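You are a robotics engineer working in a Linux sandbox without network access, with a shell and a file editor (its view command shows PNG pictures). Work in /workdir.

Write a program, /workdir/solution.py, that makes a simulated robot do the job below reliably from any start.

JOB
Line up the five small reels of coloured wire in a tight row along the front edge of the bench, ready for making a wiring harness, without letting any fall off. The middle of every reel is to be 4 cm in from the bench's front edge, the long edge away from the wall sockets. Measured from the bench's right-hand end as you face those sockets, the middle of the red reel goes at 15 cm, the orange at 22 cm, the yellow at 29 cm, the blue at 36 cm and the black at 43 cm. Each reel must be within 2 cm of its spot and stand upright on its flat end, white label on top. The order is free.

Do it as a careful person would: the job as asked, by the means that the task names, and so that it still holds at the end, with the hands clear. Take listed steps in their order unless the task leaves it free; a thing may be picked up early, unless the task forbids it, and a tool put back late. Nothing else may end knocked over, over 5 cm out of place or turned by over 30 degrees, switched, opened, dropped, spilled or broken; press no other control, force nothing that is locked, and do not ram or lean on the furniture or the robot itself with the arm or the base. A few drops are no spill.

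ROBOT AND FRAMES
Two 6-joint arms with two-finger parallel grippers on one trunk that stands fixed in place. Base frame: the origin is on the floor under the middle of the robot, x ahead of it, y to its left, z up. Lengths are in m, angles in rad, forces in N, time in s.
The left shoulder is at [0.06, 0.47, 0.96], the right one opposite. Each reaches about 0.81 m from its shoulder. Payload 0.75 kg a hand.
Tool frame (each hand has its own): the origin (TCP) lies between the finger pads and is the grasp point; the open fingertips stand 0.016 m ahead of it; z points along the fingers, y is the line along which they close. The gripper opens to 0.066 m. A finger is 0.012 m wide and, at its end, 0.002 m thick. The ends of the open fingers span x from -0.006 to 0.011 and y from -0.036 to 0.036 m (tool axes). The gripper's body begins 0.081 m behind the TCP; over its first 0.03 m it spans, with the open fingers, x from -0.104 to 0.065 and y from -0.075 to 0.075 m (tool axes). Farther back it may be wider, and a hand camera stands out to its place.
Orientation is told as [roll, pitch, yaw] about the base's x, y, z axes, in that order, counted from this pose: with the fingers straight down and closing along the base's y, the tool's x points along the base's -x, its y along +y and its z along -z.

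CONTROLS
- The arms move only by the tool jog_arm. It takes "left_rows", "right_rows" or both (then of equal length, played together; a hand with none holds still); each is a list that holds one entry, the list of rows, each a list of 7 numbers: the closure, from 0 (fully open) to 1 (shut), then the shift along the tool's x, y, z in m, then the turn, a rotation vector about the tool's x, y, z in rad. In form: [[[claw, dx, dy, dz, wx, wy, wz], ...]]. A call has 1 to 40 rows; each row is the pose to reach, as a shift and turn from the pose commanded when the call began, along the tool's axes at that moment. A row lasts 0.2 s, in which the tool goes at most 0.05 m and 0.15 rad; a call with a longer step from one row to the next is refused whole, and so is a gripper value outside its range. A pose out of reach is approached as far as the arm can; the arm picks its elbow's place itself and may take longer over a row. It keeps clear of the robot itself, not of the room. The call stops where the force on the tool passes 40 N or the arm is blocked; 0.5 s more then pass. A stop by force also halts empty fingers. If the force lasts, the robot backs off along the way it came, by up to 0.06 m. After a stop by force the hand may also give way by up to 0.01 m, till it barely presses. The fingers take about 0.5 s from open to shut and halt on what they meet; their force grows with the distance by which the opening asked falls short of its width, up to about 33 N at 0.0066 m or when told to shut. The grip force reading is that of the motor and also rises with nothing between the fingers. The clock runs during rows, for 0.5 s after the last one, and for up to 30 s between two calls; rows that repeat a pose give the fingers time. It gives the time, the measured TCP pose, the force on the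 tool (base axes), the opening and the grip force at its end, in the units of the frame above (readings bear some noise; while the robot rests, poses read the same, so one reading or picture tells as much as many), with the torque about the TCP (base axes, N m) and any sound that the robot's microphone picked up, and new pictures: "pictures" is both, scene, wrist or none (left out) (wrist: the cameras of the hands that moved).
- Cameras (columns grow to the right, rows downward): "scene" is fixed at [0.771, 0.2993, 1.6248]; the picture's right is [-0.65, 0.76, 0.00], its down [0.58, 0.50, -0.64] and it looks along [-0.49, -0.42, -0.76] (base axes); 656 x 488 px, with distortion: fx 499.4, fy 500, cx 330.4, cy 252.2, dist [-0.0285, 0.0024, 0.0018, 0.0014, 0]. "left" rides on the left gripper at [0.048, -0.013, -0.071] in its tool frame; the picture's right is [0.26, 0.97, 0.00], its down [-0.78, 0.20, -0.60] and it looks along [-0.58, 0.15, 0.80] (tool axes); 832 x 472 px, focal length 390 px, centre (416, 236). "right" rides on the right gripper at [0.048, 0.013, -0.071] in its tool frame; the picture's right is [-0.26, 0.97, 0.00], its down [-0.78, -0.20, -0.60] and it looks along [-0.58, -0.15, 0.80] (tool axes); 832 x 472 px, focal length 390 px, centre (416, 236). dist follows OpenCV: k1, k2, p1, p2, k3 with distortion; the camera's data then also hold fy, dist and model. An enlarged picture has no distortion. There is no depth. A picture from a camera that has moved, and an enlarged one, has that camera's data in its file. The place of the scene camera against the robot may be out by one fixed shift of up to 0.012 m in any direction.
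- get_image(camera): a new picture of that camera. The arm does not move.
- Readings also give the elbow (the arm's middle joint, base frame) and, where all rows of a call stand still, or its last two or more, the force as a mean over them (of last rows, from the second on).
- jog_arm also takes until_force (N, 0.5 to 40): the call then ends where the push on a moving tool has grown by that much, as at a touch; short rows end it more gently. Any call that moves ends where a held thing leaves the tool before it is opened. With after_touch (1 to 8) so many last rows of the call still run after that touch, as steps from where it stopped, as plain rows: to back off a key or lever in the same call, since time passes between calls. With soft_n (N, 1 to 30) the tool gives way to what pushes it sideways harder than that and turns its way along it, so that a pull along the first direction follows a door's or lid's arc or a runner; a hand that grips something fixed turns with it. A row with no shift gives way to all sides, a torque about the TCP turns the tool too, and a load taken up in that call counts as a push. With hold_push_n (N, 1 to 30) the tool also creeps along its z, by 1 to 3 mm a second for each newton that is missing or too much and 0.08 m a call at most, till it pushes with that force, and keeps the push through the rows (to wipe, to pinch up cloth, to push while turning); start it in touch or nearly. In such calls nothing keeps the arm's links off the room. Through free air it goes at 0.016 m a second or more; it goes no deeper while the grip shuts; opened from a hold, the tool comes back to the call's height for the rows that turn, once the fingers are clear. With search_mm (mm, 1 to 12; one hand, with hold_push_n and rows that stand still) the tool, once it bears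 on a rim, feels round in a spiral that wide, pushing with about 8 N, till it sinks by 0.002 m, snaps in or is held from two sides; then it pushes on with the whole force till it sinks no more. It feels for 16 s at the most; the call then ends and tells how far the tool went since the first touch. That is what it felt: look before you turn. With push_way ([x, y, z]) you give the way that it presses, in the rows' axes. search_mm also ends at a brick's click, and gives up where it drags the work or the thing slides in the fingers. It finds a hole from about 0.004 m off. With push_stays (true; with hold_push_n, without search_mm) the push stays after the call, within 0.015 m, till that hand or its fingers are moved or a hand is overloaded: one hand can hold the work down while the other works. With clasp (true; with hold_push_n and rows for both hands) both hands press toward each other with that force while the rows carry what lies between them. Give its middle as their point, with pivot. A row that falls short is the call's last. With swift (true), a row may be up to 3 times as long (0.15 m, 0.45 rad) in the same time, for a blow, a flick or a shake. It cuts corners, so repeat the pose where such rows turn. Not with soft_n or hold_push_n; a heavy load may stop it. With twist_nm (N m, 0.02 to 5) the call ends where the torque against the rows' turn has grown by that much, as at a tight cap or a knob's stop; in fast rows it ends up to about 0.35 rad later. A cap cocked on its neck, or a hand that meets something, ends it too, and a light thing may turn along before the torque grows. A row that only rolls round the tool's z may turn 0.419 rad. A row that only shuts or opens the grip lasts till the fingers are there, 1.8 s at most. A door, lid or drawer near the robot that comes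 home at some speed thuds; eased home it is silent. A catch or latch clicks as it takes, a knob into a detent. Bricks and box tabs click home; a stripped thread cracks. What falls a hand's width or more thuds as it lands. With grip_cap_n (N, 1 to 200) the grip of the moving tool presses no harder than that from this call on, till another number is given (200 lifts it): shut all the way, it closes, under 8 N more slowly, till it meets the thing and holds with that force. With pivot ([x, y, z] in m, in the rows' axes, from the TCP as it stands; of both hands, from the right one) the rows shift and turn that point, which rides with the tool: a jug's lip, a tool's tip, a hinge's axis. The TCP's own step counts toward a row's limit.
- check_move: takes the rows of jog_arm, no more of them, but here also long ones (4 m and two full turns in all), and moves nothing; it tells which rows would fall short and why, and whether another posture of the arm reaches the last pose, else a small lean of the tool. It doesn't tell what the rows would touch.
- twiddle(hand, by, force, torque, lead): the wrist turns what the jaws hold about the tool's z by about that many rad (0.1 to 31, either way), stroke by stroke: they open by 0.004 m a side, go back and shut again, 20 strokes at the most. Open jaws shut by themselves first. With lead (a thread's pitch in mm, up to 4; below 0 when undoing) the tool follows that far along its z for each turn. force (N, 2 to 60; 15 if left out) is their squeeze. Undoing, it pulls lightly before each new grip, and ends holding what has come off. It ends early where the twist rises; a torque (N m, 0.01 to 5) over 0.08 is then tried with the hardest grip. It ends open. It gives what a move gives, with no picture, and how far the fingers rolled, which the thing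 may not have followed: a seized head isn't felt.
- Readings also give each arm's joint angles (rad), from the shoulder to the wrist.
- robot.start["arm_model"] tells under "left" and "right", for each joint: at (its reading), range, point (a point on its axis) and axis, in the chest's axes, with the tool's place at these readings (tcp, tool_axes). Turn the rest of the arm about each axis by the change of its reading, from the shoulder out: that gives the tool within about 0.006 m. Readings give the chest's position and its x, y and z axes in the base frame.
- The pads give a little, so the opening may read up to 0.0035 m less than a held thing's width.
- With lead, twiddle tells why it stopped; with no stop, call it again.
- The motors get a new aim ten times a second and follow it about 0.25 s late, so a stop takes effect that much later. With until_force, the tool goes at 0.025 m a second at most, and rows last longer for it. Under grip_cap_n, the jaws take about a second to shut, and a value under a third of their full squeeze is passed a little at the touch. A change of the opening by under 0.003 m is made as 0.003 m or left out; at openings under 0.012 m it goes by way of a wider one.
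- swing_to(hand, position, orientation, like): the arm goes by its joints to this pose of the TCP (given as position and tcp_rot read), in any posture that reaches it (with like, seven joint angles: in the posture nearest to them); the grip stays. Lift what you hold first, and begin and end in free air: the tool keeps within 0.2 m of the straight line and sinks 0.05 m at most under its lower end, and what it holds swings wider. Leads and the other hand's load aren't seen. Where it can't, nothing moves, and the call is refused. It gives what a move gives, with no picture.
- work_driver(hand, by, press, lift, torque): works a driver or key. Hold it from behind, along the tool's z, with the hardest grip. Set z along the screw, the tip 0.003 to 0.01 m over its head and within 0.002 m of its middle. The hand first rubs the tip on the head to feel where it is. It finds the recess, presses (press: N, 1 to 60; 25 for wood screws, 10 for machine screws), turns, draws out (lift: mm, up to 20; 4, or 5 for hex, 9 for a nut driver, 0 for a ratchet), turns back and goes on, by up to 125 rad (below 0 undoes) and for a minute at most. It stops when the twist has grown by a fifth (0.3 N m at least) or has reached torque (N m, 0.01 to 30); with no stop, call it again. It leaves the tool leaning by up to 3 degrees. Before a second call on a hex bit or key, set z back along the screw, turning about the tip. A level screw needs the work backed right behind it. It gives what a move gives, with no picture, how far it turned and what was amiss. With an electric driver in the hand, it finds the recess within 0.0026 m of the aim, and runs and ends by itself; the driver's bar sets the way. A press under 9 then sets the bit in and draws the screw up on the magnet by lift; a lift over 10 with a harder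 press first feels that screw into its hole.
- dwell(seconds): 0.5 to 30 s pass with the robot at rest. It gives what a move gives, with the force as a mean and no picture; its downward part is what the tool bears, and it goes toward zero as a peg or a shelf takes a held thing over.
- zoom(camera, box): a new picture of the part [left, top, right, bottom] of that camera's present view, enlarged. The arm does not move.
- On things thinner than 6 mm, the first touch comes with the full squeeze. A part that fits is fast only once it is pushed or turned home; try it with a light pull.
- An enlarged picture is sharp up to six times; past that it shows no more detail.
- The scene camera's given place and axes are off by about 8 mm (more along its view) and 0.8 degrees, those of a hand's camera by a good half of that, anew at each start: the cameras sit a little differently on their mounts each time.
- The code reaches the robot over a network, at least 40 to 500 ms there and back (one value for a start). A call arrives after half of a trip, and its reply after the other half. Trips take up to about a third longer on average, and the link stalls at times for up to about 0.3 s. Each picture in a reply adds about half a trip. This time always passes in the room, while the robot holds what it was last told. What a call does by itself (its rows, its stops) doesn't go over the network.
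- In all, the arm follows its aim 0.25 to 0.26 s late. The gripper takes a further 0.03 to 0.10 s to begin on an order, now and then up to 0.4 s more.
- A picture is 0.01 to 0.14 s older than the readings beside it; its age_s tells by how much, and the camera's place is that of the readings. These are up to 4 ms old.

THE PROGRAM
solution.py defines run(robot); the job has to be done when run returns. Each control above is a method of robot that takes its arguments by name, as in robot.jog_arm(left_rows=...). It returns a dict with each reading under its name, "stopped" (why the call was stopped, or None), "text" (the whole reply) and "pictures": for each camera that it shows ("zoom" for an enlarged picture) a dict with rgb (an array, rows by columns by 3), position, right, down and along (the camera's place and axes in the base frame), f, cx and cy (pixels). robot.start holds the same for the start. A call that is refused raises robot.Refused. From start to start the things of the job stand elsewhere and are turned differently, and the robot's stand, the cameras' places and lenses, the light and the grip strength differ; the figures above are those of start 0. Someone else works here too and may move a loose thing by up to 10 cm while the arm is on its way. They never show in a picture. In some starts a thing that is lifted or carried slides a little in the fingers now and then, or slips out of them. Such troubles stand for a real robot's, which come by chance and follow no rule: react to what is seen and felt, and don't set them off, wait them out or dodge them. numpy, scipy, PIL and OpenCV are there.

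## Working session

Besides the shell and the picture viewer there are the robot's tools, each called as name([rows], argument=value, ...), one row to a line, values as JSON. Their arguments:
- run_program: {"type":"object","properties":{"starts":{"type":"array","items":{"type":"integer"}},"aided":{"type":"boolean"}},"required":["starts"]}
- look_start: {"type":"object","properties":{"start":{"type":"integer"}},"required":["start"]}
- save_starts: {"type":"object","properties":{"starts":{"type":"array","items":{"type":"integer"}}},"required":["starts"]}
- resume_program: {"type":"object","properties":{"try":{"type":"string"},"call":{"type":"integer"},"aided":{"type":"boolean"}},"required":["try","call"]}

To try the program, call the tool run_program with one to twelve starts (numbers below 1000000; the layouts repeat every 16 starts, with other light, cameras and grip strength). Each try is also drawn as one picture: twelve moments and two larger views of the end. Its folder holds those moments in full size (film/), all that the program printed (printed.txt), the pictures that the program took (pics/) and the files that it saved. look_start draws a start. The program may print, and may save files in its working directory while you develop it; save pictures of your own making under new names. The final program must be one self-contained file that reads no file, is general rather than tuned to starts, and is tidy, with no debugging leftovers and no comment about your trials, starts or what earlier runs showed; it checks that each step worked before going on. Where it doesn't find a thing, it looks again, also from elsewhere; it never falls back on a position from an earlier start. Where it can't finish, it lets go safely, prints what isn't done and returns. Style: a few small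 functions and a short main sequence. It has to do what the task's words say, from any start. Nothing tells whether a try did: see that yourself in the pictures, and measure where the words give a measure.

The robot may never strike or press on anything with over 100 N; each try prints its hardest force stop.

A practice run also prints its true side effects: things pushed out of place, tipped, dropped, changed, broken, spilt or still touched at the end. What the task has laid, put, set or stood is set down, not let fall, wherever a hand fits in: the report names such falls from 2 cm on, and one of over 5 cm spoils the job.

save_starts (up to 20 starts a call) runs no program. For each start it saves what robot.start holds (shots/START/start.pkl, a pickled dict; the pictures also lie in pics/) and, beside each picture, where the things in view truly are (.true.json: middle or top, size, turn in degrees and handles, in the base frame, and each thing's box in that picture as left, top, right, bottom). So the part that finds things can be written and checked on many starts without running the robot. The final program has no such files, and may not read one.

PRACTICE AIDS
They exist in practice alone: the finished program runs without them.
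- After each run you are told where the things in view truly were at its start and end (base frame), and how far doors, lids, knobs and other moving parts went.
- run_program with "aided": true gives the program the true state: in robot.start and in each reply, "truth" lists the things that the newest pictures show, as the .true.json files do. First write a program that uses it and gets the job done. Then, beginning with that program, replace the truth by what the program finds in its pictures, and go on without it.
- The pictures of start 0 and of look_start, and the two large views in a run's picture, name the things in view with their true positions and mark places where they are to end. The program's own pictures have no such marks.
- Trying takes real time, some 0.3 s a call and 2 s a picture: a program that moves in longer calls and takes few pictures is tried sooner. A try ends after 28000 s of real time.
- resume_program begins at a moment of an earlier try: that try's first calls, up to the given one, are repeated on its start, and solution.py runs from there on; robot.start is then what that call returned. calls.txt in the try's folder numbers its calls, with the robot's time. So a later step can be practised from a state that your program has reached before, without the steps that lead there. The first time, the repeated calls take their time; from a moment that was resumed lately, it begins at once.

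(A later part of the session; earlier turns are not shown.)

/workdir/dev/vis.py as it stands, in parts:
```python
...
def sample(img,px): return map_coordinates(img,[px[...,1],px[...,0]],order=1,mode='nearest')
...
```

```bash
cd /workdir/dev; cat > ev4.py <<'EOF'
import numpy as np,pickle,sys
from scipy.spatial.transform import Rotation as Rot
np.set_printoptions(precision=1,suppress=True,linewidth=200,formatter={'float':lambda x:f'{x:6.1f}'})
DOWN=np.diag([-1.,1,-1])
SH={'left':np.array([.06,.47,.96]),'right':np.array([.06,-.47,.96])}
def pose(r,h): return np.array(r[h+'_position']),Rot.from_euler('xyz',r[h+'_tcp_rot']).as_matrix()@DOWN
def ik(h,p,R):
    w=p-0.2*R[:,2]-SH[h]; az=np.arctan2(w[1],w[0]); r=np.hypot(w[0],w[1]); d=np.hypot(r,w[2])
    a,b=.3059,.3
    up=np.arctan2(w[2],r)+np.arccos((a*a+d*d-b*b)/(2*a*d))
    el=np.pi-np.arccos((a*a+b*b-d*d)/(2*a*b))
    Rl=Rot.from_euler('z',-az).as_matrix()@R
    lean=np.arctan2(Rl[0,2],-Rl[2,2])
    return np.array([az,-up,el,up-el+np.pi/2-lean])
L=pickle.load(open(sys.argv[1],'rb'))
prev={}
for tag,h,p,R,r in L[1:]:
    qc=ik(h,p,R); qm=ik(h,*pose(r,h)); q=np.array(r[h+'_joint angles'])
    if h in prev:
        print(tag[:4].ljust(4),h[0],'dcmd',(qc-prev[h][0])*1000,'dmeas',(qm-prev[h][1])*1000,'meas-cmd',(qm-qc)*1000,'xyz',(pose(r,h)[0]-p)*1000,'q4,6',q[[4,6]]*1000, 'chk',(q[[1,3,5]]-qm[1:])*1000 if tag=='swing' else '')
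    prev[h]=(qc,qm)
EOF
python3 ev4.py ../runs/006_start1/log.pkl | cut -c1-190
```

```text
move l dcmd [ 496.7  654.0 -320.3 -433.7] dmeas [ 492.0  634.8 -296.8 -443.0] meas-cmd [  -1.0    5.2   17.4   -1.6] xyz [  -4.2    3.8   -7.2] q4,6 [  -3.0   -5.0] chk 
move l dcmd [ -10.4   86.2  -49.6   -7.6] dmeas [  -5.7   87.8  -56.9   -1.9] meas-cmd [   3.7    6.8   10.1    4.0] xyz [  -2.2    4.7   -5.8] q4,6 [  -3.0   -2.0] chk 
move l dcmd [  71.2 -101.7   54.1    4.8] dmeas [  65.6  -74.4   47.5   -3.0] meas-cmd [  -1.9   34.1    3.5   -3.8] xyz [  -2.3    0.6  -15.4] q4,6 [   0.0   -5.0] chk 
move l dcmd [ -16.8  -23.1   -7.1   73.9] dmeas [ -13.7  -21.5    1.1   72.5] meas-cmd [   1.2   35.7   11.7   -5.2] xyz [  -2.9    3.2  -18.0] q4,6 [  -2.0    0.0] chk 
move l dcmd [ -58.7  122.7 -168.3   35.2] dmeas [ -58.5   91.6 -161.5   36.9] meas-cmd [   1.4    4.6   18.5   -3.5] xyz [  -3.5    3.8   -7.5] q4,6 [  -2.0    3.0] chk 
move l dcmd [  44.6  -29.3  124.0 -109.6] dmeas [  40.1    2.4  100.5  -95.8] meas-cmd [  -3.1   36.3   -5.1   10.2] xyz [  -3.3    0.3  -14.6] q4,6 [   2.0    0.0] chk 
move l dcmd [ -99.9  -87.2   64.1    9.7] dmeas [ -91.0  -82.8   60.9    1.0] meas-cmd [   5.8   40.6   -8.3    1.5] xyz [   1.7    1.2  -14.7] q4,6 [   2.0   -3.0] chk 
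move l dcmd [  68.1    9.2  -70.4   41.2] dmeas [  59.3   -2.2  -49.6   41.7] meas-cmd [  -3.0   29.3   12.6    2.0] xyz [  -4.7    2.6  -16.5] q4,6 [  -2.0   -3.0] chk 
move l dcmd [  29.2   22.2   19.9   -6.6] dmeas [  32.2    0.2    4.9   -6.0] meas-cmd [  -0.1    7.2   -2.4    2.6] xyz [  -0.1   -0.0   -2.4] q4,6 [   0.0   -5.0] chk 
move l dcmd [ -30.1  -18.4   59.4  -36.3] dmeas [ -25.8   -0.3   55.1  -33.8] meas-cmd [   4.3   25.2   -6.7    5.1] xyz [   1.0    1.5   -8.7] q4,6 [   0.0   -5.0] chk 
move l dcmd [  16.7   -2.7  -25.7   25.6] dmeas [  11.9    0.5    0.9   11.6] meas-cmd [  -0.6   28.5   19.9   -8.9] xyz [  -5.2    3.3  -17.5] q4,6 [   3.0   -5.0] chk 
move l dcmd [ -18.2   35.0  -27.3   -6.5] dmeas [ -16.3    8.9  -31.1    4.2] meas-cmd [   1.3    2.4   16.1    1.8] xyz [  -4.0    4.1   -5.7] q4,6 [   0.0    0.0] chk 
move l dcmd [  15.4  -28.8   71.3  -59.6] dmeas [  12.8    1.0   46.6  -49.6] meas-cmd [  -1.3   32.2   -8.7   11.9] xyz [  -1.7    0.1  -11.2] q4,6 [   2.0   -5.0] chk 
move l dcmd [ -11.4  -14.8  -21.2   59.0] dmeas [  -6.2  -12.0    2.7   38.3] meas-cmd [   4.0   35.0   15.2   -8.8] xyz [  -3.1    4.3  -18.6] q4,6 [   2.0   -5.0] chk 
move l dcmd [  -4.4   81.1  -89.0   13.2] dmeas [  -6.2   51.0  -89.7   16.7] meas-cmd [   2.2    4.9   14.4   -5.4] xyz [  -2.1    3.5   -6.2] q4,6 [  -2.0    2.0] chk 
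down l dcmd [   4.7  -76.1   31.2   23.9] dmeas [   1.0  -41.2    9.2   28.9] meas-cmd [  -1.6   39.9   -7.5   -0.4] xyz [   0.3   -1.1  -14.8] q4,6 [   0.0    0.0] chk 
down l dcmd [   0.0    6.1    9.1  -15.2] dmeas [   0.7   -2.8    8.1   -5.4] meas-cmd [  -0.9   31.0   -8.5    9.4] xyz [  -0.6    0.0  -10.9] q4,6 [   0.0   -2.0] chk 
down l dcmd [   0.0    6.3    8.8  -15.1] dmeas [   0.3    0.5    6.4  -11.9] meas-cmd [  -0.6   25.2  -10.8   12.6] xyz [  -0.3   -0.1   -7.8] q4,6 [   0.0   -2.0] chk 
down l dcmd [   0.0    6.5    8.5  -15.1] dmeas [   0.8    0.1   11.4  -16.6] meas-cmd [   0.1   18.8   -7.9   11.1] xyz [  -0.4    0.4   -5.9] q4,6 [   0.0   -2.0] chk 
down l dcmd [   0.0    6.8    8.3  -15.0] dmeas [   1.0   -1.3   13.5  -16.3] meas-cmd [   1.1   10.8   -2.7    9.9] xyz [  -1.0    1.4   -4.0] q4,6 [   2.0   -3.0] chk 
down l dcmd [   0.0    7.0    8.0  -15.0] dmeas [  -0.2    0.7    5.8  -16.6] meas-cmd [   1.0    4.5   -4.8    8.3] xyz [   0.0    0.5   -0.7] q4,6 [   2.0   -3.0] chk 
down l dcmd [   0.0    7.2    7.7  -14.9] dmeas [   1.0    6.2    6.6  -12.8] meas-cmd [   1.9    3.5   -5.9   10.4] xyz [   0.0    0.5    0.0] q4,6 [   2.0   -3.0] chk 
down l dcmd [   0.0    7.4    7.4  -14.8] dmeas [   0.1    7.8    9.9  -17.6] meas-cmd [   2.0    3.9   -3.5    7.6] xyz [  -0.2    0.7   -0.8] q4,6 [   2.0   -3.0] chk 
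up   l dcmd [   0.0    0.0    0.0    0.0] dmeas [  -0.1    0.7    0.8   -0.5] meas-cmd [   1.9    4.5   -2.7    7.2] xyz [  -0.4    0.8   -1.3] q4,6 [   2.0   -3.0] chk 
up   l dcmd [   0.0   -7.4   -7.4   14.8] dmeas [   0.1   -0.1    0.3    8.8] meas-cmd [   2.0   11.9    5.0    1.1] xyz [  -1.8    2.0   -6.5] q4,6 [   2.0   -3.0] chk 
up   l dcmd [   0.0   -7.2   -7.7   14.9] dmeas [  -0.3   -1.1   -4.1   15.2] meas-cmd [   1.7   17.9    8.6    1.4] xyz [  -3.1    2.9  -10.1] q4,6 [   2.0   -3.0] chk 
up   l dcmd [   0.0   -7.0   -8.0   15.0] dmeas [   0.2    0.7   -5.9   13.2] meas-cmd [   1.8   25.6   10.7   -0.3] xyz [  -3.6    3.4  -13.9] q4,6 [   2.0   -3.0] chk 
up   l dcmd [   0.0   -6.8   -8.3   15.0] dmeas [   0.7   -0.7   -8.8   15.6] meas-cmd [   2.6   31.6   10.1    0.3] xyz [  -3.5    3.7  -16.3] q4,6 [   2.0   -3.0] chk 
up   l dcmd [   0.0   -6.5   -8.5   15.1] dmeas [  -0.6   -0.1   -7.2   16.3] meas-cmd [   1.9   38.0   11.4    1.6] xyz [  -4.2    4.2  -19.4] q4,6 [   2.0   -3.0] chk 
up   l dcmd [   0.0   -6.3   -8.8   15.1] dmeas [   0.1   -3.9  -11.0   14.9] meas-cmd [   2.1   40.3    9.2    1.4] xyz [  -3.5    3.7  -19.8] q4,6 [   2.0   -3.0] chk 
up   l dcmd [   0.0   -6.1   -9.1   15.2] dmeas [  -0.0   -9.2   -7.0   14.2] meas-cmd [   2.1   37.2   11.4    0.4] xyz [  -3.7    3.6  -19.1] q4,6 [   2.0   -3.0] chk 
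move l dcmd [-110.9  475.5 -634.3 -241.2] dmeas [-110.6  450.2 -633.7 -233.5] meas-cmd [   2.3   11.9   11.9    8.2] xyz [  -2.9    4.2  -12.8] q4,6 [   2.0    0.0] chk 
move l dcmd [  13.9  -19.3   72.7  -26.5] dmeas [   8.5    3.6   52.3  -28.8] meas-cmd [  -3.1   34.8   -8.6    5.9] xyz [  -2.4   -0.5  -18.7] q4,6 [   2.0    0.0] chk 
move l dcmd [ -35.8   67.7  -90.0   -9.4] dmeas [ -31.8   39.0  -63.4  -11.6] meas-cmd [   0.9    6.0   18.1    3.7] xyz [  -3.4    4.6  -11.1] q4,6 [   2.0    0.0] chk 
move l dcmd [  20.0  -98.6  169.4  -92.4] dmeas [  14.8  -52.8  140.1  -81.3] meas-cmd [  -4.2   51.9  -11.2   14.8] xyz [  -4.4    0.8  -29.1] q4,6 [   2.0   -2.0] chk 
move l dcmd [ -27.2   68.9 -199.4  131.4] dmeas [ -21.8   23.8 -170.3  114.6] meas-cmd [   1.2    6.8   17.9   -2.1] xyz [  -1.7    4.1  -11.2] q4,6 [  -3.0    5.0] chk 
move l dcmd [  51.6  -87.3  169.7  -52.3] dmeas [  48.2  -39.3  135.7  -32.5] meas-cmd [  -2.3   54.8  -16.0   17.7] xyz [  -2.4    1.1  -29.0] q4,6 [  -2.0   -2.0] chk 
move l dcmd [  12.6   -2.0  -72.6   72.5] dmeas [  10.0   -9.1  -44.4   52.6] meas-cmd [  -4.9   47.7   12.2   -2.3] xyz [  -5.1    1.4  -33.7] q4,6 [  -2.0   -3.0] chk 
move l dcmd [ -20.8   97.0  -97.1  -19.5] dmeas [ -15.4   58.2  -96.8   -8.4] meas-cmd [   0.5    8.9   12.4    8.8] xyz [  -2.9    4.1  -11.4] q4,6 [  -2.0    2.0] chk 
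move l dcmd [  -6.0  -96.7  146.5  -58.6] dmeas [  -4.9  -52.7  122.1  -55.4] meas-cmd [   1.6   52.9  -12.1   12.1] xyz [  -0.5    2.2  -29.2] q4,6 [  -2.0   -2.0] chk 
move l dcmd [ -12.0   11.0  -12.0   -1.2] dmeas [ -12.9   -1.8    4.6   -2.8] meas-cmd [   0.7   40.1    4.5   10.5] xyz [  -2.9    4.4  -27.5] q4,6 [  -3.0    3.0] chk 
move l dcmd [   0.7  -13.4   19.9   -5.9] dmeas [  -0.4   -1.6    6.1   -2.5] meas-cmd [  -0.4   51.9   -9.3   13.8] xyz [  -1.8    2.3  -29.7] q4,6 [  -3.0    3.0] chk 
move l dcmd [   5.6    7.5   -9.9   10.5] dmeas [   3.3   -2.9    7.3   -6.4] meas-cmd [  -2.7   41.5    7.9   -3.0] xyz [  -3.6    1.8  -28.3] q4,6 [  -2.0   -2.0] chk 
move l dcmd [  -8.9   58.5  -97.1   32.5] dmeas [  -5.7   20.8  -82.1   31.3] meas-cmd [   0.5    3.8   22.9   -4.3] xyz [  -2.6    4.4  -10.9] q4,6 [  -5.0    5.0] chk 
move l dcmd [   1.9  -23.2   66.7  -44.0] dmeas [   0.2    1.2   42.4  -32.6] meas-cmd [  -1.2   28.2   -1.4    7.0] xyz [  -1.8    1.8  -17.8] q4,6 [  -5.0    5.0] chk 
move l dcmd [  -0.9    6.1  -40.6   88.6] dmeas [  -0.1    0.7  -17.8   74.1] meas-cmd [  -0.5   22.7   21.4   -7.4] xyz [  -3.2    4.4  -21.5] q4,6 [  -5.0    7.0] chk 
down l dcmd [   5.4    7.8  -65.2   29.1] dmeas [   3.2   -2.3  -69.4   36.7] meas-cmd [  -2.6   12.6   17.2    0.2] xyz [  -3.4    2.9  -14.6] q4,6 [  -5.0    2.0] chk 
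down l dcmd [   0.0    3.6   10.4  -14.0] dmeas [   0.0    2.5   -8.5    2.9] meas-cmd [  -2.6   11.5   -1.6   17.1] xyz [  -2.6    1.8   -8.2] q4,6 [  -5.0    2.0] chk 
down l dcmd [   0.0    3.9    9.9  -13.8] dmeas [   0.3    3.3    1.8  -15.2] meas-cmd [  -2.3   11.0   -9.7   15.7] xyz [  -1.0    0.4   -4.6] q4,6 [  -5.0    2.0] chk 
down l dcmd [   0.0    4.1    9.5  -13.6] dmeas [  -0.4    3.6    8.1   -9.7] meas-cmd [  -2.7   10.5  -11.1   19.7] xyz [  -1.4    0.5   -4.1] q4,6 [  -5.0    2.0] chk 
down l dcmd [   0.0    4.4    9.1  -13.5] dmeas [   0.1    2.6   14.3  -18.9] meas-cmd [  -2.5    8.6   -5.9   14.2] xyz [  -1.5    0.7   -4.5] q4,6 [  -5.0    2.0] chk 
down l dcmd [   0.0    4.6    8.7  -13.3] dmeas [   0.5    7.4    5.3  -13.7] meas-cmd [  -2.1   11.4   -9.2   13.8] xyz [  -1.1    0.1   -4.9] q4,6 [  -5.0    2.0] chk 
down l dcmd [   0.0    4.9    8.2  -13.1] dmeas [   0.4    1.5   13.5  -14.9] meas-cmd [  -1.7    8.0   -4.0   12.0] xyz [  -1.5    0.8   -4.6] q4,6 [  -5.0    0.0] chk 
down l dcmd [   0.0    5.1    7.8  -12.9] dmeas [  -0.1    7.0    1.9   -8.9] meas-cmd [  -1.8    9.9  -10.0   16.1] xyz [  -1.1    0.3   -3.9] q4,6 [  -5.0    0.0] chk 
up   l dcmd [   0.0    0.0    0.0    0.0] dmeas [  -0.0   -0.0    1.8   -1.8] meas-cmd [  -1.8    9.9   -8.2   14.3] xyz [  -1.2    0.4   -4.4] q4,6 [  -5.0    0.0] chk 
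up   l dcmd [   0.0   -5.1   -7.8   12.9] dmeas [   0.2    1.3   -1.0    3.6] meas-cmd [  -1.6   16.3   -1.3    5.0] xyz [  -1.6    0.7  -10.2] q4,6 [  -5.0    0.0] chk 
up   l dcmd [   0.0   -4.9   -8.2   13.1] dmeas [   0.4   -0.5    1.0   11.5] meas-cmd [  -1.2   20.6    7.9    3.5] xyz [  -2.9    2.6  -16.3] q4,6 [  -5.0    0.0] chk 
up   l dcmd [   0.0   -4.6   -8.7   13.3] dmeas [  -0.4    1.3   -7.0   17.8] meas-cmd [  -1.6   26.5    9.5    8.0] xyz [  -4.0    3.6  -21.0] q4,6 [  -5.0    2.0] chk 
up   l dcmd [   0.0   -4.4   -9.1   13.5] dmeas [   0.4   -0.7  -11.8   12.5] meas-cmd [  -1.2   30.2    6.9    7.0] xyz [  -3.3    3.2  -22.2] q4,6 [  -5.0    2.0] chk 
up   l dcmd [   0.0   -4.1   -9.5   13.6] dmeas [  -0.0    0.6  -10.5   15.8] meas-cmd [  -1.2   34.9    5.9    9.2] xyz [  -3.3    3.6  -25.0] q4,6 [  -5.0    2.0] chk 
up   l dcmd [   0.0   -3.9   -9.9   13.8] dmeas [  -0.0   -1.7   -2.6    7.3] meas-cmd [  -1.2   37.1   13.3    2.6] xyz [  -3.7    4.0  -28.6] q4,6 [  -5.0    2.0] chk 
up   l dcmd [   0.0   -3.6  -10.4   14.0] dmeas [   0.0   -1.2   -8.5   14.7] meas-cmd [  -1.2   39.5   15.2    3.3] xyz [  -4.1    4.3  -30.9] q4,6 [  -5.0    2.0] chk 
swin l dcmd [-385.8 -1087.9 1028.2  559.7] dmeas [-384.0 -1104.8 1009.5  551.2] meas-cmd [   0.7   22.6   -3.4   -5.2] xyz [   1.8   -2.9   -4.4] q4,6 [  -2.0    0.0] chk [1376.3  196.0   -0
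move r dcmd [-496.7  654.0 -320.3 -433.7] dmeas [-483.8  641.5 -313.3 -427.2] meas-cmd [   6.5    9.7    5.3    6.9] xyz [  -4.3   -0.5   -5.8] q4,6 [  -2.0    2.0] chk 
move r dcmd [ -61.1  -35.7    5.5   29.4] dmeas [ -62.4   -3.5   -0.5   17.1] meas-cmd [   5.3   41.9   -0.7   -5.4] xyz [  -1.6    1.1  -17.3] q4,6 [  -2.0    0.0] chk 
move r dcmd [  -9.5   40.8  -76.6   62.5] dmeas [ -11.4   -0.3  -56.9   59.2] meas-cmd [   3.4    0.8   19.0   -8.8] xyz [  -4.3   -1.2   -5.8] q4,6 [   0.0   -3.0] chk 
move r dcmd [  76.0  -62.0   69.7  -37.5] dmeas [  65.2  -23.9   52.4  -29.5] meas-cmd [  -7.4   38.9    1.6   -0.8] xyz [   0.1   -2.8  -16.7] q4,6 [   3.0   -5.0] chk 
move r dcmd [ -11.1  -11.6   29.2    2.7] dmeas [   1.8  -11.3   24.0    2.3] meas-cmd [   5.5   39.2   -3.5   -1.1] xyz [  -1.2    1.3  -15.0] q4,6 [  -2.0    3.0] chk 
move r dcmd [  14.9   -2.1   59.5  -77.1] dmeas [   5.9   -2.6   54.1  -66.6] meas-cmd [  -3.5   38.8   -8.9    9.4] xyz [  -0.0   -1.4  -13.3] q4,6 [   2.0    3.0] chk 
move r dcmd [ -26.1  129.6 -138.6   17.5] dmeas [ -19.9   93.0 -111.8    3.8] meas-cmd [   2.7    2.2   17.9   -4.3] xyz [  -5.1   -1.9   -6.0] q4,6 [   2.0   -7.0] chk 
move r dcmd [   5.3  -33.0  -70.6  106.3] dmeas [   1.3   -1.0  -64.2  102.2] meas-cmd [  -1.3   34.2   24.3   -8.4] xyz [  -5.3   -4.7  -22.1] q4,6 [   2.0   -2.0] chk 
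move r dcmd [  16.3  -20.7   49.8  -15.6] dmeas [  13.0  -16.6   29.0   -7.4] meas-cmd [  -4.6   38.3    3.6   -0.2] xyz [  -0.8   -3.2  -17.5] q4,6 [   2.0   -3.0] chk 
move r dcmd [  12.9    8.2   87.4 -136.2] dmeas [  13.2    0.2   82.0 -127.2] meas-cmd [  -4.2   30.3   -1.8    8.8] xyz [  -1.2   -3.4  -12.7] q4,6 [   0.0   -2.0] chk 
move r dcmd [  -3.1   13.5  -20.2   34.2] dmeas [   2.3    0.3   -1.4   19.2] meas-cmd [   1.2   17.1   16.9   -6.2] xyz [  -4.6   -3.2  -12.0] q4,6 [   0.0   -2.0] chk 
move r dcmd [   3.9  -40.6   43.1  -22.7] dmeas [  -0.6  -14.8   18.1   -5.3] meas-cmd [  -3.2   43.0   -8.1   11.3] xyz [  -1.1   -2.2  -16.0] q4,6 [   2.0   -2.0] chk 
move r dcmd [ -44.8   26.1  -84.9   97.3] dmeas [ -40.4   -4.1  -65.5   84.5] meas-cmd [   1.2   12.8   11.3   -1.5] xyz [  -3.7   -1.6   -8.7] q4,6 [   3.0   -7.0] chk 
move r dcmd [  27.6  -36.0   85.1 -104.0] dmeas [  21.5   -6.9   67.5  -95.6] meas-cmd [  -4.9   42.0   -6.3    6.9] xyz [  -0.0   -2.7  -16.1] q4,6 [   0.0   -2.0] chk 
move r dcmd [ -16.1   23.6  -19.4    2.6] dmeas [ -10.9   -2.6   -0.4   -5.0] meas-cmd [   0.3   15.8   12.7   -0.7] xyz [  -4.3   -2.7  -10.4] q4,6 [   2.0   -7.0] chk 
down r dcmd [  15.1  -25.6  -53.5  100.9] dmeas [   8.8   -5.1  -49.7   94.8] meas-cmd [  -6.0   36.3   16.6   -6.8] xyz [  -2.8   -5.0  -20.1] q4,6 [   3.0   -7.0] chk 
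down r dcmd [   0.0    6.1    9.1  -15.2] dmeas [   1.5   -1.9   -0.2   -4.9] meas-cmd [  -4.5   28.3    7.3    3.4] xyz [  -2.3   -3.8  -14.2] q4,6 [   2.0   -5.0] chk 
down r dcmd [   0.0    6.3    8.8  -15.1] dmeas [   0.1    1.2    1.6  -12.8] meas-cmd [  -4.4   23.2    0.1    5.7] xyz [  -0.8   -2.5  -10.0] q4,6 [   2.0   -5.0] chk 
down r dcmd [   0.0    6.5    8.5  -15.1] dmeas [   0.6   -0.7   10.8  -19.0] meas-cmd [  -3.8   16.0    2.3    1.7] xyz [  -0.7   -2.1   -7.5] q4,6 [   2.0   -5.0] chk 
down r dcmd [   0.0    6.8    8.3  -15.0] dmeas [   0.7    0.5    4.9  -12.3] meas-cmd [  -3.1    9.7   -1.1    4.4] xyz [  -0.1   -1.5   -3.9] q4,6 [   2.0   -5.0] chk 
down r dcmd [   0.0    7.0    8.0  -15.0] dmeas [  -1.2   -0.3    9.1  -15.8] meas-cmd [  -4.3    2.4    0.0    3.6] xyz [   0.2   -1.6   -1.1] q4,6 [   2.0   -5.0] chk 
down r dcmd [   0.0    7.2    7.7  -14.9] dmeas [   1.3    4.1   12.2  -20.4] meas-cmd [  -3.0   -0.7    4.6   -1.9] xyz [  -0.2   -1.5   -1.0] q4,6 [   2.0   -5.0] chk 
down r dcmd [   0.0    7.4    7.4  -14.8] dmeas [  -0.1    8.7    7.0  -15.7] meas-cmd [  -3.1    0.6    4.1   -2.8] xyz [   0.0   -1.4   -1.4] q4,6 [   2.0   -5.0] chk 
up   r dcmd [   0.0    0.0    0.0    0.0] dmeas [   0.3    0.2    1.3   -1.4] meas-cmd [  -2.8    0.8    5.4   -4.2] xyz [  -0.2   -1.4   -1.8] q4,6 [   2.0   -5.0] chk 
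up   r dcmd [   0.0   -7.4   -7.4   14.8] dmeas [  -0.7    0.9   -1.7   11.8] meas-cmd [  -3.5    9.1   11.1   -7.2] xyz [  -1.6   -2.6   -6.9] q4,6 [   2.0   -5.0] chk 
up   r dcmd [   0.0   -7.2   -7.7   14.9] dmeas [   0.4    0.0   -0.5   14.5] meas-cmd [  -3.1   16.3   18.3   -7.6] xyz [  -3.8   -4.2  -12.0] q4,6 [   2.0   -5.0] chk 
up   r dcmd [   0.0   -7.0   -8.0   15.0] dmeas [   0.2   -1.0  -11.4   15.4] meas-cmd [  -2.9   22.3   14.9   -7.2] xyz [  -3.2   -3.6  -13.6] q4,6 [   2.0   -5.0] chk 
up   r dcmd [   0.0   -6.8   -8.3   15.0] dmeas [   0.5    1.0   -5.8   13.7] meas-cmd [  -2.3   30.1   17.4   -8.5] xyz [  -4.0   -4.0  -17.6] q4,6 [   2.0   -5.0] chk 
up   r dcmd [   0.0   -6.5   -8.5   15.1] dmeas [   0.5   -2.0   -5.8   12.7] meas-cmd [  -1.8   34.6   20.1  -10.8] xyz [  -4.4   -4.3  -20.3] q4,6 [   2.0   -5.0] chk 
up   r dcmd [   0.0   -6.3   -8.8   15.1] dmeas [  -0.0   -2.5  -11.5   17.0] meas-cmd [  -1.8   38.4   17.5   -8.9] xyz [  -4.1   -3.8  -21.2] q4,6 [   2.0   -5.0] chk 
up   r dcmd [   0.0   -6.1   -9.1   15.2] dmeas [  -0.6   -6.8   -6.3   13.1] meas-cmd [  -2.4   37.7   20.2  -10.9] xyz [  -4.1   -4.1  -21.7] q4,6 [   2.0   -5.0] chk 
move r dcmd [ 110.9  475.5 -634.3 -241.2] dmeas [ 110.4  435.5 -622.2 -230.3] meas-cmd [  -2.8   -2.3   32.3   -0.0] xyz [  -4.2   -6.8  -11.0] q4,6 [   0.0   -2.0] chk 
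move r dcmd [ -20.6   46.5  -48.8  -27.4] dmeas [ -14.2   49.8  -56.6  -24.2] meas-cmd [   3.5    1.0   24.5    3.2] xyz [  -6.3   -2.9  -10.5] q4,6 [   0.0   -2.0] chk 
move r dcmd [  13.2 -145.0  166.2  -10.2] dmeas [   6.6  -94.8  140.6  -14.8] meas-cmd [  -3.1   51.1   -1.1   -1.3] xyz [   0.1   -2.7  -30.7] q4,6 [  -2.0    2.0] chk 
move r dcmd [  22.8  175.8 -326.2  154.2] dmeas [  25.9  126.1 -299.7  151.6] meas-cmd [   0.0    1.4   25.4   -3.9] xyz [  -3.0   -3.4  -10.6] q4,6 [  -2.0    2.0] chk 
move r dcmd [ -49.7  -49.9  223.5 -168.8] dmeas [ -44.9   -1.1  198.8 -159.7] meas-cmd [   4.8   50.2    0.8    5.2] xyz [  -5.7   -1.8  -32.5] q4,6 [  -2.0    0.0] chk 
move r dcmd [   3.4  -53.6   59.0  -19.9] dmeas [  -0.2  -52.8   59.4  -22.7] meas-cmd [   1.1   51.0    1.2    2.4] xyz [  -3.4   -2.8  -32.5] q4,6 [  -2.0   -2.0] chk 
move r dcmd [  31.7   60.3  -83.4   46.2] dmeas [  28.7    9.8  -57.6   32.8] meas-cmd [  -1.9    0.5   27.1  -11.0] xyz [  -2.2   -4.7   -9.7] q4,6 [  -2.0    2.0] chk 
move r dcmd [ -25.6 -112.6   69.6   40.2] dmeas [ -18.2  -69.2   52.1   43.0] meas-cmd [   5.5   43.9    9.5   -8.1] xyz [  -4.1    0.4  -29.9] q4,6 [  -2.0    0.0] chk 
move r dcmd [  68.4   26.8  -46.6   18.6] dmeas [  61.5    1.8  -44.5   27.7] meas-cmd [  -1.4   18.9   11.6    0.9] xyz [  -1.3   -3.5  -16.3] q4,6 [  -3.0    2.0] chk 
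move r dcmd [ -46.6   31.5    5.4  -13.2] dmeas [ -45.9   17.5    0.9  -15.4] meas-cmd [  -0.8    4.9    7.1   -1.3] xyz [  -0.5   -2.0   -5.7] q4,6 [  -3.0    0.0] chk 
move r dcmd [   3.4   41.1  -96.7   62.9] dmeas [   1.4   41.0  -84.3   58.3] meas-cmd [  -2.8    4.7   19.4   -5.8] xyz [  -1.0   -4.1   -9.9] q4,6 [  -3.0    2.0] chk 
move r dcmd [   4.9    3.8   52.3  -75.0] dmeas [   5.7    5.4   30.8  -59.2] meas-cmd [  -2.0    6.3   -2.1   10.0] xyz [   0.4   -2.7   -4.1] q4,6 [  -3.0    2.0] chk 
move r dcmd [   9.6  -24.6   51.3  -27.1] dmeas [  10.5    1.0   59.0  -38.0] meas-cmd [  -1.1   32.0    5.6   -0.9] xyz [  -1.2   -3.7  -22.1] q4,6 [  -5.0    5.0] chk 
move r dcmd [ -24.1    2.7  -53.8   28.9] dmeas [ -20.0   -1.6  -35.1   23.7] meas-cmd [   3.0   27.7   24.4   -6.1] xyz [  -5.6   -3.3  -26.4] q4,6 [   0.0   -2.0] chk 
move r dcmd [  -8.7   24.1   -0.5   18.1] dmeas [  -8.1    1.2  -11.0   20.9] meas-cmd [   3.5    4.7   13.9   -3.4] xyz [  -3.7   -0.6   -8.0] q4,6 [   0.0    0.0] chk 
down r dcmd [  17.7  -43.1  -10.3   27.6] dmeas [  10.1    1.4  -18.9   35.5] meas-cmd [  -4.1   49.2    5.3    4.5] xyz [  -1.1   -5.0  -33.3] q4,6 [  -2.0    2.0] chk 
down r dcmd [   0.0    3.6   10.4  -14.0] dmeas [  -0.4   -1.2   -2.9   -1.9] meas-cmd [  -4.6   44.4   -8.0   16.6] xyz [  -0.2   -4.3  -26.3] q4,6 [  -2.0    2.0] chk 
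down r dcmd [   0.0    3.9    9.9  -13.8] dmeas [   0.6   -0.9    9.8  -18.9] meas-cmd [  -3.9   39.6   -8.2   11.6] xyz [   0.3   -3.3  -22.8] q4,6 [  -2.0    2.0] chk 
down r dcmd [   0.0    4.1    9.5  -13.6] dmeas [  -0.0    0.6    9.7  -12.3] meas-cmd [  -3.9   36.1   -8.0   12.9] xyz [   0.1   -3.4  -20.8] q4,6 [  -2.0    2.0] chk 
down r dcmd [   0.0    4.4    9.1  -13.5] dmeas [   0.6   -0.0    9.8  -14.8] meas-cmd [  -3.4   31.7   -7.3   11.6] xyz [   0.1   -3.1  -18.2] q4,6 [  -2.0    2.0] chk 
down r dcmd [   0.0    4.6    8.7  -13.3] dmeas [  -0.1   -0.8   16.2  -17.4] meas-cmd [  -3.5   26.3    0.3    7.4] xyz [  -0.5   -3.8  -17.3] q4,6 [  -2.0    2.0] chk 
down r dcmd [   0.0    4.9    8.2  -13.1] dmeas [   0.1    1.5    7.2  -11.6] meas-cmd [  -3.4   22.9   -0.8    8.9] xyz [  -0.5   -3.6  -14.9] q4,6 [  -2.0    2.0] chk 
down r dcmd [   0.0    5.1    7.8  -12.9] dmeas [   1.7   -0.4    6.7  -12.3] meas-cmd [  -1.7   17.4   -1.9    9.5] xyz [  -0.8   -2.6  -11.1] q4,6 [  -2.0    2.0] chk 
up   r dcmd [   0.0    0.0    0.0    0.0] dmeas [  -0.0   -0.8    5.2   -4.4] meas-cmd [  -1.7   16.7    3.3    5.1] xyz [  -1.2   -2.9  -12.2] q4,6 [  -2.0    2.0] chk 
up   r dcmd [   0.0   -5.1   -7.8   12.9] dmeas [   0.4    0.4   -0.5    8.1] meas-cmd [  -1.3   22.2   10.6    0.2] xyz [  -2.3   -3.7  -18.0] q4,6 [  -2.0    2.0] chk 
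up   r dcmd [   0.0   -4.9   -8.2   13.1] dmeas [   0.0    0.0   -1.1   11.0] meas-cmd [  -1.3   27.1   17.7   -1.8] xyz [  -3.5   -4.9  -23.6] q4,6 [  -2.0    2.0] chk 
up   r dcmd [   0.0   -4.6   -8.7   13.3] dmeas [   0.3   -1.7   -9.1   13.8] meas-cmd [  -1.0   30.0   17.3   -1.3] xyz [  -3.6   -4.8  -25.3] q4,6 [  -2.0    2.0] chk 
up   r dcmd [   0.0   -4.4   -9.1   13.5] dmeas [   0.1    1.2   -6.4   12.2] meas-cmd [  -0.9   35.6   19.9   -2.5] xyz [  -4.1   -5.2  -29.7] q4,6 [  -2.0    2.0] chk 
up   r dcmd [   0.0   -4.1   -9.5   13.6] dmeas [   0.1   -2.4   -3.2   10.6] meas-cmd [  -0.7   37.3   26.2   -5.5] xyz [  -4.8   -5.8  -32.9] q4,6 [  -2.0    2.0] chk 
up   r dcmd [   0.0   -3.9   -9.9   13.8] dmeas [   0.1    0.4  -16.1   15.8] meas-cmd [  -0.6   41.5   20.0   -3.6] xyz [  -4.0   -4.9  -33.4] q4,6 [  -2.0    2.0] chk 
up   r dcmd [   0.0   -3.6  -10.4   14.0] dmeas [  -0.0    0.6  -12.8   18.2] meas-cmd [  -0.6   45.8   17.6    0.6] xyz [  -4.1   -5.0  -35.5] q4,6 [  -2.0    2.0] chk 
swin r dcmd [ 385.8 -1087.9 1028.2  559.7] dmeas [ 383.6 -1111.3 1009.0  552.3] meas-cmd [  -2.9   22.4   -1.6   -6.8] xyz [   1.5    2.9   -4.9] q4,6 [   2.0    0.0] chk [1374.5  196.2   -0
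```

```bash
cd /workdir/dev; cat > ev5.py <<'EOF'
import numpy as np,pickle
exec(open('ev4.py').read().split('L=pickle')[0])
for f in ['../runs/006_start1/log.pkl','../runs/006_start2/log.pkl']:
  L=pickle.load(open(f,'rb'));prev={};rows={'left':[],'right':[]}
  for tag,h,p,R,r in L[1:]:
    qc=ik(h,p,R); qm=ik(h,*pose(r,h))
    if h in prev and tag!='swing': rows[h].append(np.r_[np.hypot(*(p-SH[h])[:2]),qm-prev[h],qm-qc])
    prev[h]=qm
  for h in rows:
    A=np.array(rows[h])
    for j in range(4):
      s=''
      for sg in (1,-1):
        for lo,hi in ((0,.5),(.5,1)):
          m=(A[:,1+j]*sg>.005)&(A[:,0]>lo)&(A[:,0]<hi)
          s+=f' dir{sg:+d} r{A[m,0].mean():.2f}: {A[m,5+j].mean()*1000:6.1f}±{A[m,5+j].std()*1000:4.1f}'
      print(h[0],j,s)
EOF
python3 ev5.py
cat > ev6.py <<'EOF'
from vis import *
import pickle
from scipy.optimize import minimize
np.set_printoptions(precision=4,suppress=True,linewidth=200)
D=pickle.load(open('D.pkl','rb'))
# outline of one finger: outer-back, outer-tip, inner-tip upper, inner-tip lower, pad lower back
P=np.array([[.0127,.046,-.010],[.0065,.036,.016],[.0065,.033,.016],[-.0035,.033,.016],[-.007,.033,-.015]])
def outline(P):
    pts=[];dirs=[]
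    for a,b,n in ((0,1,14),(2,3,8),(3,4,14)):
        t=np.linspace(.1,.9,n)[:,None]
        pts.append(P[a]+(P[b]-P[a])*t);dirs.append(np.repeat([P[b]-P[a]],n,0))
    pts=np.vstack(pts);dirs=np.vstack(dirs)
    return np.vstack([pts,pts*[1,-1,1]]),np.vstack([dirs,-dirs*[1,-1,1]])
def score(d,P,sh,w=2):
    cam,i,p,c,A,img=d
    pts,dirs=outline(P)
    def pr(X):
        q=(X-c)@A; return q[...,:2]/q[...,2:]*p['f']+[p['cx']-.5,p['cy']-.5]
    t=pr(pts+dirs*.01)-pr(pts); n=np.stack([-t[:,1],t[:,0]],1); n/=np.linalg.norm(n,axis=1)[:,None]
    px=pr(pts[None]-sh[:,None])
    return np.clip(sample(img,px+w*n)-sample(img,px-w*n),-.5,.5).mean(1)
def grid(n,s): return np.stack(np.meshgrid(*[np.arange(-n,n+1)*s]*3),-1).reshape(-1,3)
def best(d,P):
    sh=np.zeros(3)
    for n,s,w in ((10,.001,4),(3,.0004,2),(3,.0001,1.5)):
        g=sh+grid(n,s);sc=score(d,P,g,w);sh=g[sc.argmax()]
    return sh,sc.max()
for it in range(3):
    B=[best(d,P) for d in D]
    S=np.array([b[0] for b in B]);sc=np.array([b[1] for b in B]);ok=np.where(sc>np.percentile(sc,25))[0]
    print(S[ok].mean(0),S[ok].std(0),np.percentile(sc,[0,5,25,50,90]))
    def mk(x):
        Q=P.copy();Q[0,:2]+=x[:2];Q[1,:2]+=x[2:4];Q[2,0]+=x[4];Q[3,0]+=x[5];Q[4,0]+=x[6];Q[3,2]+=x[7];return Q
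    r=minimize(lambda x:-np.mean([score(D[k],mk(x/1000),S[k][None],2)[0] for k in ok[::2]]),np.zeros(8),method='Powell',options=dict(xtol=.02,ftol=1e-4,maxiter=3))
    P=mk(r.x/1000);print(P,r.fun)
for d,b in zip(D,B): 
    if b[1]<.25 or d[1]%16<2: print(d[0],d[1],b[0]*1000,b[1])
EOF
python3 ev6.py; cd ../runs/005_start1/pics; python3 -c "
from PIL import Image
M=Image.new('RGB',(1664,1416))
for k,n in enumerate(['005_right','035_left','009_right','039_left','011_right','041_left']): M.paste(Image.open(n+'.png'),(832*(k%2),472*(k//2)))
M.save('/tmp/a.png')"
```

```text
l 0  dir+1 r0.43:   -1.6± 1.1 dir+1 r0.62:   -3.6± 1.0 dir-1 r0.43:    3.0± 1.6 dir-1 r0.63:    1.0± 0.6
l 1  dir+1 r0.43:    4.5± 1.3 dir+1 r0.63:    8.4± 2.7 dir-1 r0.42:   37.1± 2.4 dir-1 r0.62:   51.8± 2.6
l 2  dir+1 r0.43:   -5.9± 3.5 dir+1 r0.62:   -7.3± 6.1 dir-1 r0.43:   12.9± 3.0 dir-1 r0.63:   13.1± 6.6
l 3  dir+1 r0.43:   -1.7± 3.7 dir+1 r0.63:    1.6± 5.1 dir-1 r0.43:    8.1± 4.0 dir-1 r0.63:   11.1± 5.8
r 0  dir+1 r0.42:   -5.1± 1.3 dir+1 r0.63:   -2.1± 1.2 dir-1 r0.43:    3.2± 2.2 dir-1 r0.63:    3.2± 2.0
r 1  dir+1 r0.43:    4.2± 4.0 dir+1 r0.64:    2.4± 2.8 dir-1 r0.42:   39.3± 2.2 dir-1 r0.62:   48.7± 3.4
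r 2  dir+1 r0.42:   -1.1± 4.7 dir+1 r0.63:   -0.7± 5.0 dir-1 r0.43:   16.8± 4.8 dir-1 r0.63:   19.9± 6.8
r 3  dir+1 r0.43:   -7.5± 2.3 dir+1 r0.63:   -3.1± 3.8 dir-1 r0.42:    4.1± 4.4 dir-1 r0.63:    5.7± 5.1
l 0  dir+1 r0.43:   -4.1± 1.9 dir+1 r0.62:   -2.9± 0.8 dir-1 r0.43:    1.3± 2.5 dir-1 r0.63:    2.8± 1.2
l 1  dir+1 r0.44:    0.2± 3.8 dir+1 r0.63:    4.8± 3.7 dir-1 r0.42:   42.4± 1.8 dir-1 r0.62:   52.6± 2.7
l 2  dir+1 r0.43:   -5.3± 4.0 dir+1 r0.62:   -1.6± 4.2 dir-1 r0.43:   13.5± 5.3 dir-1 r0.63:   20.1± 6.8
l 3  dir+1 r0.43:   -2.3± 3.3 dir+1 r0.63:   -3.4± 5.1 dir-1 r0.43:    5.4± 3.3 dir-1 r0.63:    6.3± 4.3
r 0  dir+1 r0.42:   -3.0± 1.8 dir+1 r0.63:   -3.2± 1.5 dir-1 r0.43:    3.3± 1.6 dir-1 r0.63:    0.5± 1.7
r 1  dir+1 r0.43:    6.4±14.7 dir+1 r0.64:    5.0± 2.9 dir-1 r0.42:   37.8± 2.4 dir-1 r0.62:   51.3± 2.0
r 2  dir+1 r0.42:   -1.4± 2.6 dir+1 r0.63:    0.2± 2.9 dir-1 r0.43:   14.8± 4.6 dir-1 r0.63:   13.2± 5.8
r 3  dir+1 r0.43:   -6.5± 2.9 dir+1 r0.63:   -2.8± 3.8 dir-1 r0.42:    5.9± 3.2 dir-1 r0.63:    7.7± 5.3
[-0.0009 -0.0002 -0.0001] [0.0031 0.0025 0.0045] [0.2586 0.3257 0.3649 0.3879 0.4343]
[[ 0.0125  0.0457 -0.01  ]
 [ 0.0068  0.0356  0.016 ]
 [ 0.0061  0.033   0.016 ]
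 [-0.003   0.033   0.0159]
 [-0.0078  0.033  -0.015 ]] -0.45037207
[-0.0009 -0.0003 -0.0001] [0.0032 0.0025 0.0044] [0.269  0.3233 0.3793 0.4067 0.4541]
[[ 0.0125  0.0456 -0.01  ]
 [ 0.0069  0.0355  0.016 ]
 [ 0.0061  0.033   0.016 ]
 [-0.0028  0.033   0.0159]
 [-0.0079  0.033  -0.015 ]] -0.45358258
[-0.001  -0.0003  0.    ] [0.0033 0.0025 0.0044] [0.2729 0.3237 0.3817 0.4078 0.4557]
[[ 0.0125  0.0455 -0.01  ]
 [ 0.0069  0.0355  0.016 ]
 [ 0.0061  0.033   0.016 ]
 [-0.0028  0.033   0.016 ]
 [-0.0079  0.033  -0.015 ]] -0.45445347
left 0 [-2.1 -1.8  3.1] 0.4213848
left 1 [ 0.4 -1.8 -3.1] 0.39000368
left 16 [-0.2 -1.1 -0.6] 0.4304931
left 17 [0.4 4.  0.9] 0.41855505
left 32 [2.1 4.7 1.3] 0.39027166
left 33 [-1.9 -4.8  2.8] 0.34949845
left 48 [ 0.2 -1.8 -2.9] 0.44013536
left 49 [-7.4 -1.2 -1.2] 0.36592624
right 0 [-0.3 -2.1  5.4] 0.39714426
right 1 [-1.7  6.5  2.6] 0.3343562
right 16 [-1.1 -2.2 -2.7] 0.47867987
right 17 [-5.   1.7  0.1] 0.40835288
right 32 [-4.  -0.6 -3.9] 0.4083086
right 33 [ 7.1  4.5 -3.8] 0.39435858
right 48 [ 1.2  1.3 -2.7] 0.38065946
right 49 [-2.2 -3.6  3.5] 0.4408173
```

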